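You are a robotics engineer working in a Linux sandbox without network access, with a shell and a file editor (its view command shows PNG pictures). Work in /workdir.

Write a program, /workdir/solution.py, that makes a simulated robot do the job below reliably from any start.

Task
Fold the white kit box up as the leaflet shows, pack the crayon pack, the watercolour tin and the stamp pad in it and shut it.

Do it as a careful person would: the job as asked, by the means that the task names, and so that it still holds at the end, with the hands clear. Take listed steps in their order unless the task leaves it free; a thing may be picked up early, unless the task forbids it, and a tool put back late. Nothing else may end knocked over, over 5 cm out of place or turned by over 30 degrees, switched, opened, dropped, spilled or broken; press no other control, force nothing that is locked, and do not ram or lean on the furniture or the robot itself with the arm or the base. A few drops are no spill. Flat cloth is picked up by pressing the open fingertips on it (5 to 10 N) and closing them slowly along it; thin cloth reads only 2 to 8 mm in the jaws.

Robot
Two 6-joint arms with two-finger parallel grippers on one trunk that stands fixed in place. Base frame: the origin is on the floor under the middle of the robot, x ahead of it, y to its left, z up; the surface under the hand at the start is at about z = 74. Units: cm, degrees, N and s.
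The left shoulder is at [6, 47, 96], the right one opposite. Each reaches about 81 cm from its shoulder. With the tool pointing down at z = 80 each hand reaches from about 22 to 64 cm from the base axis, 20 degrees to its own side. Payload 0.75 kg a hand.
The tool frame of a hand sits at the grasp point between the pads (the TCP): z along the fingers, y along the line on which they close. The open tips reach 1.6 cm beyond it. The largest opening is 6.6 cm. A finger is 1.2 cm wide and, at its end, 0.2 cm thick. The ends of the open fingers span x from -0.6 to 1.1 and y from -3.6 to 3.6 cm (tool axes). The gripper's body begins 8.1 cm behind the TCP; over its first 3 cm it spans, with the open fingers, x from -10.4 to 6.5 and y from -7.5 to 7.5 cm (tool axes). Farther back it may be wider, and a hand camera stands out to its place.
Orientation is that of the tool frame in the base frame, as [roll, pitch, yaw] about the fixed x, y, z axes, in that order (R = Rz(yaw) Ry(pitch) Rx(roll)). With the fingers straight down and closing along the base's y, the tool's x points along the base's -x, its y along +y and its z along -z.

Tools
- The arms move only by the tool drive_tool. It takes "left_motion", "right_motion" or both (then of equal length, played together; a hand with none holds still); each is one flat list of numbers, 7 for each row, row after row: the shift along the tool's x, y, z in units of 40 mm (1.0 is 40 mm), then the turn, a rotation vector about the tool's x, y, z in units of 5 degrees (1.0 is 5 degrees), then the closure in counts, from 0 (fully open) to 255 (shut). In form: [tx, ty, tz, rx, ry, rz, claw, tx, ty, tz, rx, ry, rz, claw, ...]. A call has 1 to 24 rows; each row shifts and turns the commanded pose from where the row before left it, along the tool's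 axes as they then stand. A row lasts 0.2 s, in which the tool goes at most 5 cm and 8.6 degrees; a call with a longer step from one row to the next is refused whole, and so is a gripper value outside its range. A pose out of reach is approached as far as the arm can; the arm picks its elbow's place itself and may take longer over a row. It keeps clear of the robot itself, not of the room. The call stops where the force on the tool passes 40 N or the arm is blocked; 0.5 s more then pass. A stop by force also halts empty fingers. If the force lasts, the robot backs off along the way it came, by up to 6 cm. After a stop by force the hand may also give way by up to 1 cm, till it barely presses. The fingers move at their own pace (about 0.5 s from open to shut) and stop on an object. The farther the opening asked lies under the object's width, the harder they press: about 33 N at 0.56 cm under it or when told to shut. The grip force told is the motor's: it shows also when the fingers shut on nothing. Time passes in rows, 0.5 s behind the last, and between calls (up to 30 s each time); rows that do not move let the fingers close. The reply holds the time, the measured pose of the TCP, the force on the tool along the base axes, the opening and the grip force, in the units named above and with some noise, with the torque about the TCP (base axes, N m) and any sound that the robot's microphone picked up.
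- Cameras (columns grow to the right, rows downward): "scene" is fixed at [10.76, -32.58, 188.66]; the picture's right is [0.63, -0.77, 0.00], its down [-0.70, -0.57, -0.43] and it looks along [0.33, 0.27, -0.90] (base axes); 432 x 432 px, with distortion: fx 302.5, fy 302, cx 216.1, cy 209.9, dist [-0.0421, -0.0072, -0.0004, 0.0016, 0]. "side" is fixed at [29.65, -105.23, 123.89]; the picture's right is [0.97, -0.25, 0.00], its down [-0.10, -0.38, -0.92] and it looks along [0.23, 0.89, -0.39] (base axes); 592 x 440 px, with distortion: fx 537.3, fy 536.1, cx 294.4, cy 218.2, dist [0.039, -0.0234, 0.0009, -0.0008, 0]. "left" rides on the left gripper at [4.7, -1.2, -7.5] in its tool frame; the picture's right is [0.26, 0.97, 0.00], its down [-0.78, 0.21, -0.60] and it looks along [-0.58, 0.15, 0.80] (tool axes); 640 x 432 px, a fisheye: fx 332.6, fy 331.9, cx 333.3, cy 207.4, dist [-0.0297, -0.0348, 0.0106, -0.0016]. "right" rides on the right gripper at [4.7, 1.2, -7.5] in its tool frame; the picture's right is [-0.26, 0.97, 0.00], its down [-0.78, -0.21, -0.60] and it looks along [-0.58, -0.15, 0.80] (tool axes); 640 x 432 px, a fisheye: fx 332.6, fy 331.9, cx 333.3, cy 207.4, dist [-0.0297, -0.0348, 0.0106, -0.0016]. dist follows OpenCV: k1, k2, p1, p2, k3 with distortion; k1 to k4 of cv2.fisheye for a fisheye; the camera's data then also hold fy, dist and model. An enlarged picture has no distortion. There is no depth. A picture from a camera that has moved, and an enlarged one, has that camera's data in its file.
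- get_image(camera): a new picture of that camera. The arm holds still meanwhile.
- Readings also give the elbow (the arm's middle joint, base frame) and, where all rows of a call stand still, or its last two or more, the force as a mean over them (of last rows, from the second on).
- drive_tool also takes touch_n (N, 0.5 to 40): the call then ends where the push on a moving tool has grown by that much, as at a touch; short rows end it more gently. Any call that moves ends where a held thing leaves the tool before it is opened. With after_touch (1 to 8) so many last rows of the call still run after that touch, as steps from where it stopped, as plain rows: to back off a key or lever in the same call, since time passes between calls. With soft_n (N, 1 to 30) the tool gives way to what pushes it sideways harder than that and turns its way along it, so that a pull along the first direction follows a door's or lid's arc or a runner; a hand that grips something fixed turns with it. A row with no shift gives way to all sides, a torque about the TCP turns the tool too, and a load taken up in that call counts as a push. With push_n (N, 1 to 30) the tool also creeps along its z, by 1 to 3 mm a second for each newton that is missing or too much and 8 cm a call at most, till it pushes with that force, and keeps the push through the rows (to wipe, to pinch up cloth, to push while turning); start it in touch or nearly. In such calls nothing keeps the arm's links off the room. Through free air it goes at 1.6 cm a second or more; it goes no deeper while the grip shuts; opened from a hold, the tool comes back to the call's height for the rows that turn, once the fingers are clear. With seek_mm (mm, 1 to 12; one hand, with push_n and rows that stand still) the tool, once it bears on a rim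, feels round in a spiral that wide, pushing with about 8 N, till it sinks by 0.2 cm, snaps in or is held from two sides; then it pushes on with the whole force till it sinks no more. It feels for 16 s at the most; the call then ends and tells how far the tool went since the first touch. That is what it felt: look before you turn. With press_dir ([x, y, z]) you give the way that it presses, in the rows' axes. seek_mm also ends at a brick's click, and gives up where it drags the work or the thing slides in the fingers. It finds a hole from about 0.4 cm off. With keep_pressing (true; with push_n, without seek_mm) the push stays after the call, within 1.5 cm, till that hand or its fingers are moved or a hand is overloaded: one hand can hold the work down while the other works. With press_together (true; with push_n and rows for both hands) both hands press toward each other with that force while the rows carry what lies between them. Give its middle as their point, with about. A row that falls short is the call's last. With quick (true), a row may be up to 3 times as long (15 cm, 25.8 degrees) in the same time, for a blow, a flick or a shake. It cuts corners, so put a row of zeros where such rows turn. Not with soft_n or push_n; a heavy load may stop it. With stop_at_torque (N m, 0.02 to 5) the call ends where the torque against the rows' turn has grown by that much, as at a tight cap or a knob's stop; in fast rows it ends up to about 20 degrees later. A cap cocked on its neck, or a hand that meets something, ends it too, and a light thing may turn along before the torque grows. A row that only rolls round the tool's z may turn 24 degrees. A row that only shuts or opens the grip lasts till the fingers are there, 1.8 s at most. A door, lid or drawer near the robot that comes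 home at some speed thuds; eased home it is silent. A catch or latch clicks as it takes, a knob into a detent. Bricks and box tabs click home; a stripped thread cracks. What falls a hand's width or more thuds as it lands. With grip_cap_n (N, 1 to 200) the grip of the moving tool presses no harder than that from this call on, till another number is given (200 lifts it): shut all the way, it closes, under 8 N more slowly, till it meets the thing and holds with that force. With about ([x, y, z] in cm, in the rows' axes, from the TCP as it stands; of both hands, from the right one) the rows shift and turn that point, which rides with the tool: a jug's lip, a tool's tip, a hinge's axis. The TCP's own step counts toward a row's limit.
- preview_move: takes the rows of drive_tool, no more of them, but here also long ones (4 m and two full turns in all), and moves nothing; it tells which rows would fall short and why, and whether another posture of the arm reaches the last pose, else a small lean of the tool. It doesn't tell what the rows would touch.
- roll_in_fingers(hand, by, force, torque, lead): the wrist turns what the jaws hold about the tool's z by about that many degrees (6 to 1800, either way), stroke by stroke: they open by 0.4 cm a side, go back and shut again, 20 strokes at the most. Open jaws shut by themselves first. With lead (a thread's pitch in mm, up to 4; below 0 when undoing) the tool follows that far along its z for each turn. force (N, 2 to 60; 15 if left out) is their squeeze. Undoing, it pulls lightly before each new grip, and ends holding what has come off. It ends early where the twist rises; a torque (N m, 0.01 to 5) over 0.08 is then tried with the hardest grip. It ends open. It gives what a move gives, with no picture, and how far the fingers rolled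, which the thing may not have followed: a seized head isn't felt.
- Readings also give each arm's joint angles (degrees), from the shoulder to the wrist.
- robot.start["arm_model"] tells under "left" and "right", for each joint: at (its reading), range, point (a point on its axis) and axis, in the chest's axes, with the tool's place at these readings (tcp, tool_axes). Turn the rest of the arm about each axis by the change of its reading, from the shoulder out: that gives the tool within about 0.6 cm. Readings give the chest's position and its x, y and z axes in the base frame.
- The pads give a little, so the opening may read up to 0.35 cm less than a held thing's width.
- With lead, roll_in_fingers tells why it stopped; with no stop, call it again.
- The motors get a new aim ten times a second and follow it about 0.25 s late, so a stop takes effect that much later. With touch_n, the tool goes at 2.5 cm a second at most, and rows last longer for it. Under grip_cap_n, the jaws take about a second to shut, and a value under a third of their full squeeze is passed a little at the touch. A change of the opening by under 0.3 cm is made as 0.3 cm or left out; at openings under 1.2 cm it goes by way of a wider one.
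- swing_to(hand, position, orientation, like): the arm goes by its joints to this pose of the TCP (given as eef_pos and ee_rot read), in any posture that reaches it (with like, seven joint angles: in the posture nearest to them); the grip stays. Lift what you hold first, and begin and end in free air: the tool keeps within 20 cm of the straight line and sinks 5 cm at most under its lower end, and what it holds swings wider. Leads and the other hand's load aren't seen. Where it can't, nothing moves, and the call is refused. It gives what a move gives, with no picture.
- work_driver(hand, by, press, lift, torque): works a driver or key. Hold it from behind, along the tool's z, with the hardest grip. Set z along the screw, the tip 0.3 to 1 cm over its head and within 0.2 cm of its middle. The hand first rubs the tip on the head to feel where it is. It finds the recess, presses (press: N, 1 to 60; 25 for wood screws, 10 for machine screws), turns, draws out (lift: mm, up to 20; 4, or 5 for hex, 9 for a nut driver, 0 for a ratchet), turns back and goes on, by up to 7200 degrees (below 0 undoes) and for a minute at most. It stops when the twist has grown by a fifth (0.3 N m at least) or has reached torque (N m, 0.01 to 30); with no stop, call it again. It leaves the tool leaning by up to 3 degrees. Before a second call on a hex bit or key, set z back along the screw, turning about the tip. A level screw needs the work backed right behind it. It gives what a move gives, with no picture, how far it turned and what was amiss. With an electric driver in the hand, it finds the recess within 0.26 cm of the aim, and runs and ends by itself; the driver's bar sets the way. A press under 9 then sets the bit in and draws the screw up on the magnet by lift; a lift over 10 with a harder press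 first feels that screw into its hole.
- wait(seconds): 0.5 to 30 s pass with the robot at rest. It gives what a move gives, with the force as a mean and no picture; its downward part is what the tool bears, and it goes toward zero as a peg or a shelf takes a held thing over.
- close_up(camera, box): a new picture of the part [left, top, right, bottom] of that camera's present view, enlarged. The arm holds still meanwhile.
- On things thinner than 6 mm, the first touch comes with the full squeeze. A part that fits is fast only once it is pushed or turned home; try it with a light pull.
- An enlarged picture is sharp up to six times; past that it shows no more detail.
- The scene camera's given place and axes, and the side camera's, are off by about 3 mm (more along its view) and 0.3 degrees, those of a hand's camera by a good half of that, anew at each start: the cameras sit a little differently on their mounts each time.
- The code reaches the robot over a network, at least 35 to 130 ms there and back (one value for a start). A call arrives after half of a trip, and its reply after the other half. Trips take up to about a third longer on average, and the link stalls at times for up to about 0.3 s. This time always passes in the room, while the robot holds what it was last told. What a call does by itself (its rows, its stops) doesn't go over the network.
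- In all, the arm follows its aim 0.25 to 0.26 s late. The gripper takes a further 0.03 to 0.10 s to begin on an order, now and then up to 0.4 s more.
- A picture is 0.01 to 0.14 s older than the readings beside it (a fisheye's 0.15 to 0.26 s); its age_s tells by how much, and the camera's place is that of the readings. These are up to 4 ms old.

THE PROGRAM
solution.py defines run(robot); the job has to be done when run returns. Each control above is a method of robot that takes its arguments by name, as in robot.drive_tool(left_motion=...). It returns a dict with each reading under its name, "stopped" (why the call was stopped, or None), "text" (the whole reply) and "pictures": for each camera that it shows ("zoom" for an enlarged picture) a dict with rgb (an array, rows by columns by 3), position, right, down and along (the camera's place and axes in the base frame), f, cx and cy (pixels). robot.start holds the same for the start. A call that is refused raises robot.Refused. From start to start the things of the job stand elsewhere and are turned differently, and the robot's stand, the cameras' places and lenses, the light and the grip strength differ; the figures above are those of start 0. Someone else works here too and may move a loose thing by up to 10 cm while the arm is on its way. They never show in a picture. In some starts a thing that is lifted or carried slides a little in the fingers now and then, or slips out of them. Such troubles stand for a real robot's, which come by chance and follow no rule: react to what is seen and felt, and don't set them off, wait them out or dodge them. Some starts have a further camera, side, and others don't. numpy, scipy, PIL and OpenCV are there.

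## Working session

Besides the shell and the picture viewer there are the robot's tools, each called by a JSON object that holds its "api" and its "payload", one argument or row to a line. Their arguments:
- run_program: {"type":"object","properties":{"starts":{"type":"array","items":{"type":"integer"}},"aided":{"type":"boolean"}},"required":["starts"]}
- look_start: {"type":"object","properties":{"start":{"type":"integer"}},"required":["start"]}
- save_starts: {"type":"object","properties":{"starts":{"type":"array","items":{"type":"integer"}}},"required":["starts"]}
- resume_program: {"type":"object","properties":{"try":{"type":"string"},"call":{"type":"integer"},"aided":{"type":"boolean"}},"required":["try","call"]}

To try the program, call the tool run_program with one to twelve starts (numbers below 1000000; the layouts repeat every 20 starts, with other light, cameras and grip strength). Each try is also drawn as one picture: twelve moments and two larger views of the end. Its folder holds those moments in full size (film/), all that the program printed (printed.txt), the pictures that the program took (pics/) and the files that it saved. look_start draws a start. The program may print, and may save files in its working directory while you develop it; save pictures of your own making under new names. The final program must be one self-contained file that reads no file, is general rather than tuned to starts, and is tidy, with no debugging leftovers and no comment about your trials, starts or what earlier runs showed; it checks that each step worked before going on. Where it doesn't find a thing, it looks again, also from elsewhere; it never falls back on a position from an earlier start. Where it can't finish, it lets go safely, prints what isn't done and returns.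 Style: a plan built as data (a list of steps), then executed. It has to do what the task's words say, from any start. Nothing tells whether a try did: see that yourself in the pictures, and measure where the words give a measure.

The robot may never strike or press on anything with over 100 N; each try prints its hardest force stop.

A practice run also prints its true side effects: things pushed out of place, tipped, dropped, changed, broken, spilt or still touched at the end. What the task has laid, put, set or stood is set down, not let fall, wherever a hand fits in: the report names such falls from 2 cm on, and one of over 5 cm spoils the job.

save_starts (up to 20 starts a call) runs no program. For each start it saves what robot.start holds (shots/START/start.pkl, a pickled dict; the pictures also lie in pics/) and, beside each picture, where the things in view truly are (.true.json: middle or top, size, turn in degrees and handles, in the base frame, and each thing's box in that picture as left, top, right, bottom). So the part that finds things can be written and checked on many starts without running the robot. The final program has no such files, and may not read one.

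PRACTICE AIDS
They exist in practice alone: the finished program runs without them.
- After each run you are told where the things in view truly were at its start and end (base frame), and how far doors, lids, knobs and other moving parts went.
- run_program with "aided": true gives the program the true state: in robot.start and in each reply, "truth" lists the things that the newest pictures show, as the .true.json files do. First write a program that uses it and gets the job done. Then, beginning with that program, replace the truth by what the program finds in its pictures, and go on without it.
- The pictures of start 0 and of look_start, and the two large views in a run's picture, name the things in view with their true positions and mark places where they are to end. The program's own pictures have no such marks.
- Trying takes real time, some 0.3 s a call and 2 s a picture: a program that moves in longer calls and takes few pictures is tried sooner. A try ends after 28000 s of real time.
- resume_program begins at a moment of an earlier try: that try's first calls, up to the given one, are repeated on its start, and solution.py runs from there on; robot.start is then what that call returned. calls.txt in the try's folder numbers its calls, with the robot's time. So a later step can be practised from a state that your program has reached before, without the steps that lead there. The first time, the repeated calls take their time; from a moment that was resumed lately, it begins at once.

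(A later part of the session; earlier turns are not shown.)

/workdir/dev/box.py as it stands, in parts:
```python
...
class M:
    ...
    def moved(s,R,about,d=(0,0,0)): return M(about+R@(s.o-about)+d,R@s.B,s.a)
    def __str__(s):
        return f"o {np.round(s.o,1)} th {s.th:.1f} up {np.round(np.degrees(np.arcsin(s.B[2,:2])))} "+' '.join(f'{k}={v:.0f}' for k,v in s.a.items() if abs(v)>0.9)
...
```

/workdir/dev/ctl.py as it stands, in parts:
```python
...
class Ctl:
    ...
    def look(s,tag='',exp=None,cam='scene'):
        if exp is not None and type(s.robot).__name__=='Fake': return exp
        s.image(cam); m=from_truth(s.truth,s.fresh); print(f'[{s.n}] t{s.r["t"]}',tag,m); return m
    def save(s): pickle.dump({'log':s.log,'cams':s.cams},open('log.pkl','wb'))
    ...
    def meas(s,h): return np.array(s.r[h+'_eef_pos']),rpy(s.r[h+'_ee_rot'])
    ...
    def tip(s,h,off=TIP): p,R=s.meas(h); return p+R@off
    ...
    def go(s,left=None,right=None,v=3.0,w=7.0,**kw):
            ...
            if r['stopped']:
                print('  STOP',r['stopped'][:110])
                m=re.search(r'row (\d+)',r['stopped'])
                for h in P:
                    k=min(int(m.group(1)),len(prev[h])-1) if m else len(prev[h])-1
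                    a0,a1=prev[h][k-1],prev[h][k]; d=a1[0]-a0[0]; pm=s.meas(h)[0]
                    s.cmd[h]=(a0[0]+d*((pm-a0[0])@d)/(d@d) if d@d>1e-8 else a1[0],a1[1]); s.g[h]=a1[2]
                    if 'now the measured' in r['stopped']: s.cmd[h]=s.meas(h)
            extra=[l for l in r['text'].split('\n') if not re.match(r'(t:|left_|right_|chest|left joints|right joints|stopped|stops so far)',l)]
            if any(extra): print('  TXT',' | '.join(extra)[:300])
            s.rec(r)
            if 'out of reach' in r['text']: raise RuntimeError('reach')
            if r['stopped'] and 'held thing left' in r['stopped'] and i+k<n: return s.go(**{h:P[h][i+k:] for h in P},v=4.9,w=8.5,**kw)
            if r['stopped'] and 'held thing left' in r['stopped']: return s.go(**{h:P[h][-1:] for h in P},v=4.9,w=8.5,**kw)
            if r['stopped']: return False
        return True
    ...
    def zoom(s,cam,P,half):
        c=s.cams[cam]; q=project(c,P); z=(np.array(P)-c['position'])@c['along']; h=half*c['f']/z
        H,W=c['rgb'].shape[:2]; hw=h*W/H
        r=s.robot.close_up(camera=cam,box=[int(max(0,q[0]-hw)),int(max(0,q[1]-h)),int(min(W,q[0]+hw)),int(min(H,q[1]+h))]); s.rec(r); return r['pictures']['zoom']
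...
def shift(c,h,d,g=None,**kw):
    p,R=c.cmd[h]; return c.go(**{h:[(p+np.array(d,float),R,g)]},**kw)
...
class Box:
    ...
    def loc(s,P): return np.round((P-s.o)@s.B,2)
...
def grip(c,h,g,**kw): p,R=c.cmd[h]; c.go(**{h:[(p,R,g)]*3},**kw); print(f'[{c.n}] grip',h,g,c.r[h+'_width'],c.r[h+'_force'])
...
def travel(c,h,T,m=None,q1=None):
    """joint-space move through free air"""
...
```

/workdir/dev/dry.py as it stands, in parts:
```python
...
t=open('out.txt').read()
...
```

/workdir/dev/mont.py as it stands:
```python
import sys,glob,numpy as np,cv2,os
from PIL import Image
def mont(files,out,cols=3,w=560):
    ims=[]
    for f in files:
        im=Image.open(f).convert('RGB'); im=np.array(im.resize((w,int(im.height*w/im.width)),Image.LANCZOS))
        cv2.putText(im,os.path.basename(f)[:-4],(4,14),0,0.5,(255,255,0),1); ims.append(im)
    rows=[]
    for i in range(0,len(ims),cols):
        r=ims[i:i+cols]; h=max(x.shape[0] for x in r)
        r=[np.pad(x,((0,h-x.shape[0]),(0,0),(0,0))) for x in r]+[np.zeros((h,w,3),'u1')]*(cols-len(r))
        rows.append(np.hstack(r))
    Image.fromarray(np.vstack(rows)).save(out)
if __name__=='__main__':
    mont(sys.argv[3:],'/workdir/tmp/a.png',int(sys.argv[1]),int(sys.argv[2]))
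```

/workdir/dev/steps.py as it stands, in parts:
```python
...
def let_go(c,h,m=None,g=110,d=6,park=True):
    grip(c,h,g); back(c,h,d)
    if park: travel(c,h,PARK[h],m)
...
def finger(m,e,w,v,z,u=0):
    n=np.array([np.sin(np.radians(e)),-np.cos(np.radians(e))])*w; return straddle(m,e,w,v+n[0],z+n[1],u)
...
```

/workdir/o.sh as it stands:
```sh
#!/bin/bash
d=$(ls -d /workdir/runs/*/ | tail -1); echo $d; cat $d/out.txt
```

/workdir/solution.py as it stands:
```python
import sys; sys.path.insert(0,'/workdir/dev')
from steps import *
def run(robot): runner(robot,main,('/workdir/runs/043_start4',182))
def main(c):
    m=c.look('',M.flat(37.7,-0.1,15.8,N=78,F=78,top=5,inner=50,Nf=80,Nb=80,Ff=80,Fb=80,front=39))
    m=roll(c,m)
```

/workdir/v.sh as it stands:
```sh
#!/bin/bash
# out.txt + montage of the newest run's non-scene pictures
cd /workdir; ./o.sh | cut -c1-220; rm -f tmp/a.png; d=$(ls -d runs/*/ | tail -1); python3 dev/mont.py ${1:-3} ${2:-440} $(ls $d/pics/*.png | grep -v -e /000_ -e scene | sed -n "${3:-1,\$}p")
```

View /workdir/tmp/a.png

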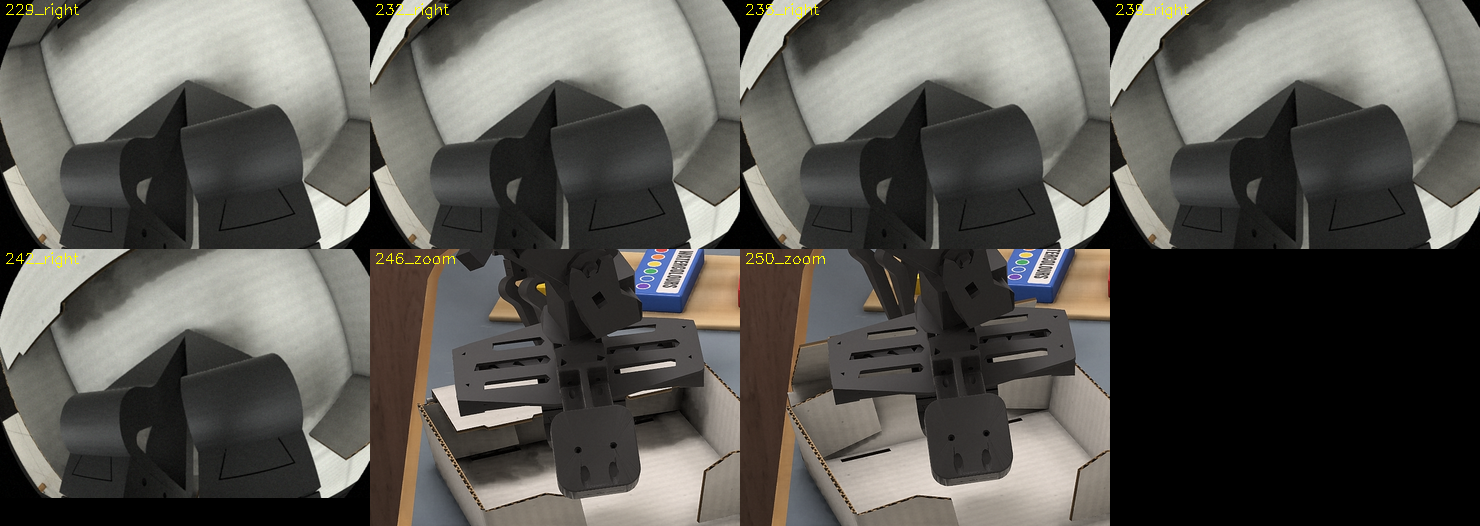

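```bash
cd /workdir && cat >> dev/steps.py <<'EOF'
def roll(c,m,dv=0,dz=0,path=None):
    T=finger(m,55,6.6,14+dv,7.7+dz); travel(c,'left',T,m); shift(c,'left',T[0]-c.meas('left')[0]); e=c.cmd['left'][0]-T[0]
    for E,w,v,z in path:
        p,R,g=finger(m,E,w,v+dv,z+dz)
        ok=c.go(left=[(p+e,R,g)],v=1.2,w=5); e=np.clip(c.cmd['left'][0]-c.meas('left')[0],-1,1)
        m1=c.look('',m); t=m1.loc(c.tip('left')+c.meas('left')[1][:,1]*np.array([[-.5],[.5]])*c.r['left_width']); print('   aim',v+dv,z+dz,'B,A',np.round(t[:,1:],1).ravel(),c.r['left_force'])
        if not ok: return
    shift(c,'right',[0,-3,5]); p,R,g=finger(m,82,0.8,7.4+dv,2+dz); c.go(left=[(p+e,R,g)],v=0.8,w=3); c.look('near',m)
    grip(c,'left',255); m=c.look('squeezed',m); c.zoom('side',m(0,8,4),10)
    let_go(c,'left',park=False,g=120); m=c.look('rest',m);  c.zoom('side',m(0,8,4),10); return m
PATH=[(55,6.6,7,7.7),(55,6.6,5,7.7),(58,6.6,4.5,6.9),(60,6.6,4.3,6.1),(64,6.6,4.7,4.6),(75,4.5,6,3)]
EOF
python3 - <<'EOF'
s=open('/workdir/dev/ctl.py').read()
s=s.replace("|chest|left joints|right joints|stopped|stops so far)","|chest|left joints|right joints|stopped|stops so far|$)")
s=s.replace("""print(f'[{s.n}] t{s.r["t"]}',tag,m); return m""","""print(f'[{s.n}]',tag,m.brief(getattr(s,'last',None))); s.last=m; return m""")
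open('/workdir/dev/ctl.py','w').write(s)
s=open('/workdir/dev/box.py').read()
s=s.replace("    def __str__(s):","""    def brief(s,o):
        if o is None: return str(s)
        return f"o {np.round(s.o,1)} th {s.th:.0f} up {np.round(np.degrees(np.arcsin(s.B[2,:2])))} "+' '.join(f'{k}={v:.0f}' for k,v in s.a.items() if abs(v-o.a.get(k,0))>0.9)
    def __str__(s):""")
open('/workdir/dev/box.py','w').write(s)
EOF
sed -i 's/m=roll(c,m)/m=roll(c,m,0,0,PATH)/' solution.py; python3 dev/dry.py runs/043_start4 182 | cut -c1-200 | tail -50
```

```text
dry ok
```

{"api": "resume_program", "payload": {
  "try": "runs/043_start4",
  "call": 182,
  "aided": true
}}

```text
start 4: the program ran to its end; ended at 297 s after 25 calls; force stops 1, the hardest at 40 N; side effects: none; picture: runs/049_start4/film.png
truly, at the start (base frame, cm): white kit box middle [39.1, -1.5, 74.1], turned -159.0 degrees; crayon pack middle [36.7, 34.2, 75.4], turned -100.0 degrees; white kit box inside top [39.1, -1.6, 74.3], turned -159.0 degrees; watercolour tin middle [45.7, 32.1, 75.4], turned -105.0 degrees; stamp pad middle [54.6, 29.9, 75.5], turned -99.0 degrees; white kit box right front ear middle [24.0, 4.3, 74.1], turned to -0.0 degrees (shut 90.0, open 0.0); white kit box right side middle [27.8, -5.8, 74.1], turned to 0.0 degrees (shut 90.0, open 0.0); white kit box front wall middle [35.2, 8.6, 74.1], turned to -0.0 degrees (shut 90.0, open 0.0); white kit box wall top middle [34.2, 11.4, 74.1], turned to -0.0 degrees (shut 90.0, open 0.0); white kit box inner wall middle [33.1, 14.2, 74.1], turned to -0.0 degrees (shut 90.0, open 0.0); white kit box right back ear middle [31.6, -15.8, 74.1], turned to 0.0 degrees (shut 90.0, open 0.0); white kit box back wall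 middle [42.9, -11.6, 74.1], turned to -0.0 degrees (shut 90.0, open 0.0); white kit box left front ear middle [46.5, 12.9, 74.1], turned to -0.0 degrees (shut 90.0, open 0.0); white kit box left side middle [50.3, 2.8, 74.1], turned to 0.0 degrees (shut 90.0, open 0.0); goods board middle [45.7, 32.1, 74.3], turned -103.0 degrees; white kit box left back ear middle [54.2, -7.2, 74.1], turned to 0.0 degrees (shut 90.0, open 0.0)
truly, at the end (base frame, cm): white kit box middle [37.9, -1.1, 74.2], turned -164.0 degrees; crayon pack middle [36.7, 34.2, 75.4], turned -100.0 degrees; white kit box inside top [38.0, -1.3, 74.3], turned -164.0 degrees; watercolour tin middle [45.7, 32.1, 75.4], turned -105.0 degrees; stamp pad middle [54.6, 29.9, 75.5], turned -99.0 degrees; white kit box inner wall middle [34.8, 9.6, 81.2], turned to 54.1 degrees (shut 90.0, open 0.0); white kit box right back ear middle [33.5, -10.9, 77.2], turned to 82.2 degrees (shut 90.0, open 0.0); white kit box wall top middle [34.6, 10.2, 78.5], turned to 4.8 degrees (shut 90.0, open 0.0); white kit box back wall middle [41.0, -11.5, 74.1], turned to -0.0 degrees (shut 90.0, open 0.0); white kit box right side middle [28.5, -3.9, 76.8], turned to 80.4 degrees (shut 90.0, open 0.0); white kit box front wall middle [35.2, 8.4, 76.2], turned to 49.8 degrees (shut 90.0, open 0.0); white kit box left back ear middle [47.1, -7.2, 77.3], turned to 77.5 degrees (shut 90.0, open 0.0); white kit box left front ear middle [42.4, 8.8, 77.3], turned to 82.4 degrees (shut 90.0, open 0.0); white kit box right front ear middle [28.9, 5.0, 77.2], turned to 79.2 degrees (shut 90.0, open 0.0); white kit box left side middle [47.4, 1.7, 76.8], turned to 78.9 degrees (shut 90.0, open 0.0); white kit box lid middle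 [43.8, -21.4, 74.1], turned to 0.0 degrees (shut 90.0, open 0.0)
truly, parts that move: white kit box right front ear turns from 90 (shut) to 0 (open) degrees: -0 at the start, -0 to 103.8 on the way, 79.2 at the end; white kit box right side turns from 90 (shut) to 0 (open) degrees: 0 at the start, 0 to 81.7 on the way, 80.4 at the end; white kit box front wall turns from 90 (shut) to 0 (open) degrees: -0 at the start, -0 to 91.7 on the way, 49.8 at the end; white kit box wall top turns from 90 (shut) to 0 (open) degrees: -0 at the start, -0 to 10.1 on the way, 4.8 at the end; white kit box inner wall turns from 90 (shut) to 0 (open) degrees: -0 at the start, -0 to 95.5 on the way, 54.1 at the end; white kit box right back ear turns from 90 (shut) to 0 (open) degrees: 0 at the start, 0 to 82.3 on the way, 82.2 at the end; white kit box back wall turns from 90 (shut) to 0 (open) degrees: -0 at the start, -0 to -0 on the way, -0 at the end; white kit box left front ear turns from 90 (shut) to 0 (open) degrees: -0 at the start, -0 to 98.2 on the way, 82.4 at the end
```

```bash
cd /workdir && ./v.sh 4 370
```

```text
/workdir/runs/049_start4/
[183]  o [37.7 -0.1 74.1] th 15.8 up [0. 0.] Nf=79 N=76 front=39 top=5 inner=51 Nb=82 Ff=82 F=78 Fb=78 Nw=1
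[187]  o [37.7 -0.  74.1] th 16 up [-0.  0.] Nf=85 front=76 top=8 inner=67 Ff=86
   aim 7 7.7 B,A [ 7.4  7.2 12.8  3.5] [-5.1, 6.2, 3.8]
[189]  o [37.7 -0.  74.1] th 16 up [-0.  0.] Nf=86 front=80 inner=71 Ff=87
   aim 5 7.7 B,A [ 4.9  7.7 10.3  3.9] [-5.8, 6.6, 3.1]
[191]  o [37.7 -0.  74.1] th 16 up [-0.  0.] Nf=87 top=10 inner=78
   aim 4.5 6.9 B,A [ 4.4  7.  10.   3.6] [-4.1, 6.7, 3.5]
[193]  o [37.7 -0.  74.1] th 16 up [-0.  0.] Nf=92 front=83
   aim 4.3 6.1 B,A [4.  6.8 9.7 3.4] [-3.6, 4.5, 6.5]
[195]  o [37.7 -0.  74.1] th 16 up [0. 0.] Nf=97 front=87 top=8 inner=81 Ff=92
   aim 4.7 4.6 B,A [3.6 6.4 9.4 3.2] [-2.7, 1.2, 14.8]
[197]  o [37.7 -0.1 74.1] th 16 up [-0. -0.] Nf=95 N=78 front=85 top=7 inner=88 Ff=90 F=78
   aim 6 3 B,A [4.7 6.1 9.1 4.4] [-2.9, 0.0, 22.5]
[200] near o [37.7  0.2 74.1] th 16 up [-0. -0.] Nf=104 N=82 front=92 top=4 inner=96 Ff=98 F=80
  STOP stopped in row 1 (left hand): the force on the tool passed its limit at 40 N (the readings are from after the 
[201] grip left 255 3.62 [1.3, 0.0, 1.8]
[202] squeezed o [37.8 -0.  74.1] th 16 up [0. 0.] Nf=89 front=88 top=10 inner=94 Ff=90
[204] grip left 120 3.54 [-2.0, 2.8, 1.0]
[206] rest o [37.9 -1.1 74.1] th 16 up [0. 0.] Nf=79 N=80 front=50 top=5 inner=54 Ff=82 F=79
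```

```bash
cd /workdir && ls dev runs | head -100 && cat solution.py
```

```text
dev:
__pycache__
box.py
ctl.py
dry.py
fitk.py
geo.py
lib0.py
mont.py
opt.py
rect.py
steps.py

runs:
002_start3
003_start0
004_start0
005_start0
006_start0
007_start0
008_start0
009_start0
010_start0
011_start0
012_start0
013_start0
014_start0
015_start12
016_start0
017_start0
018_start0
019_start0
020_start0
021_start0
022_start0
023_start4
024_start4
025_start4
026_start4
027_start4
028_start4
029_start0
030_start0
031_start0
032_start4
033_start4
034_start4
035_start4
036_start4
037_start4
038_start4
039_start4
040_start4
041_start4
042_start4
043_start4
044_start4
045_start4
046_start4
047_start4
048_start4
049_start4
import sys; sys.path.insert(0,'/workdir/dev')
from steps import *
def run(robot): runner(robot,main,('/workdir/runs/043_start4',182))
def main(c):
    m=c.look('',M.flat(37.7,-0.1,15.8,N=78,F=78,top=5,inner=50,Nf=80,Nb=80,Ff=80,Fb=80,front=39))
    m=roll(c,m,0,0,PATH)
```

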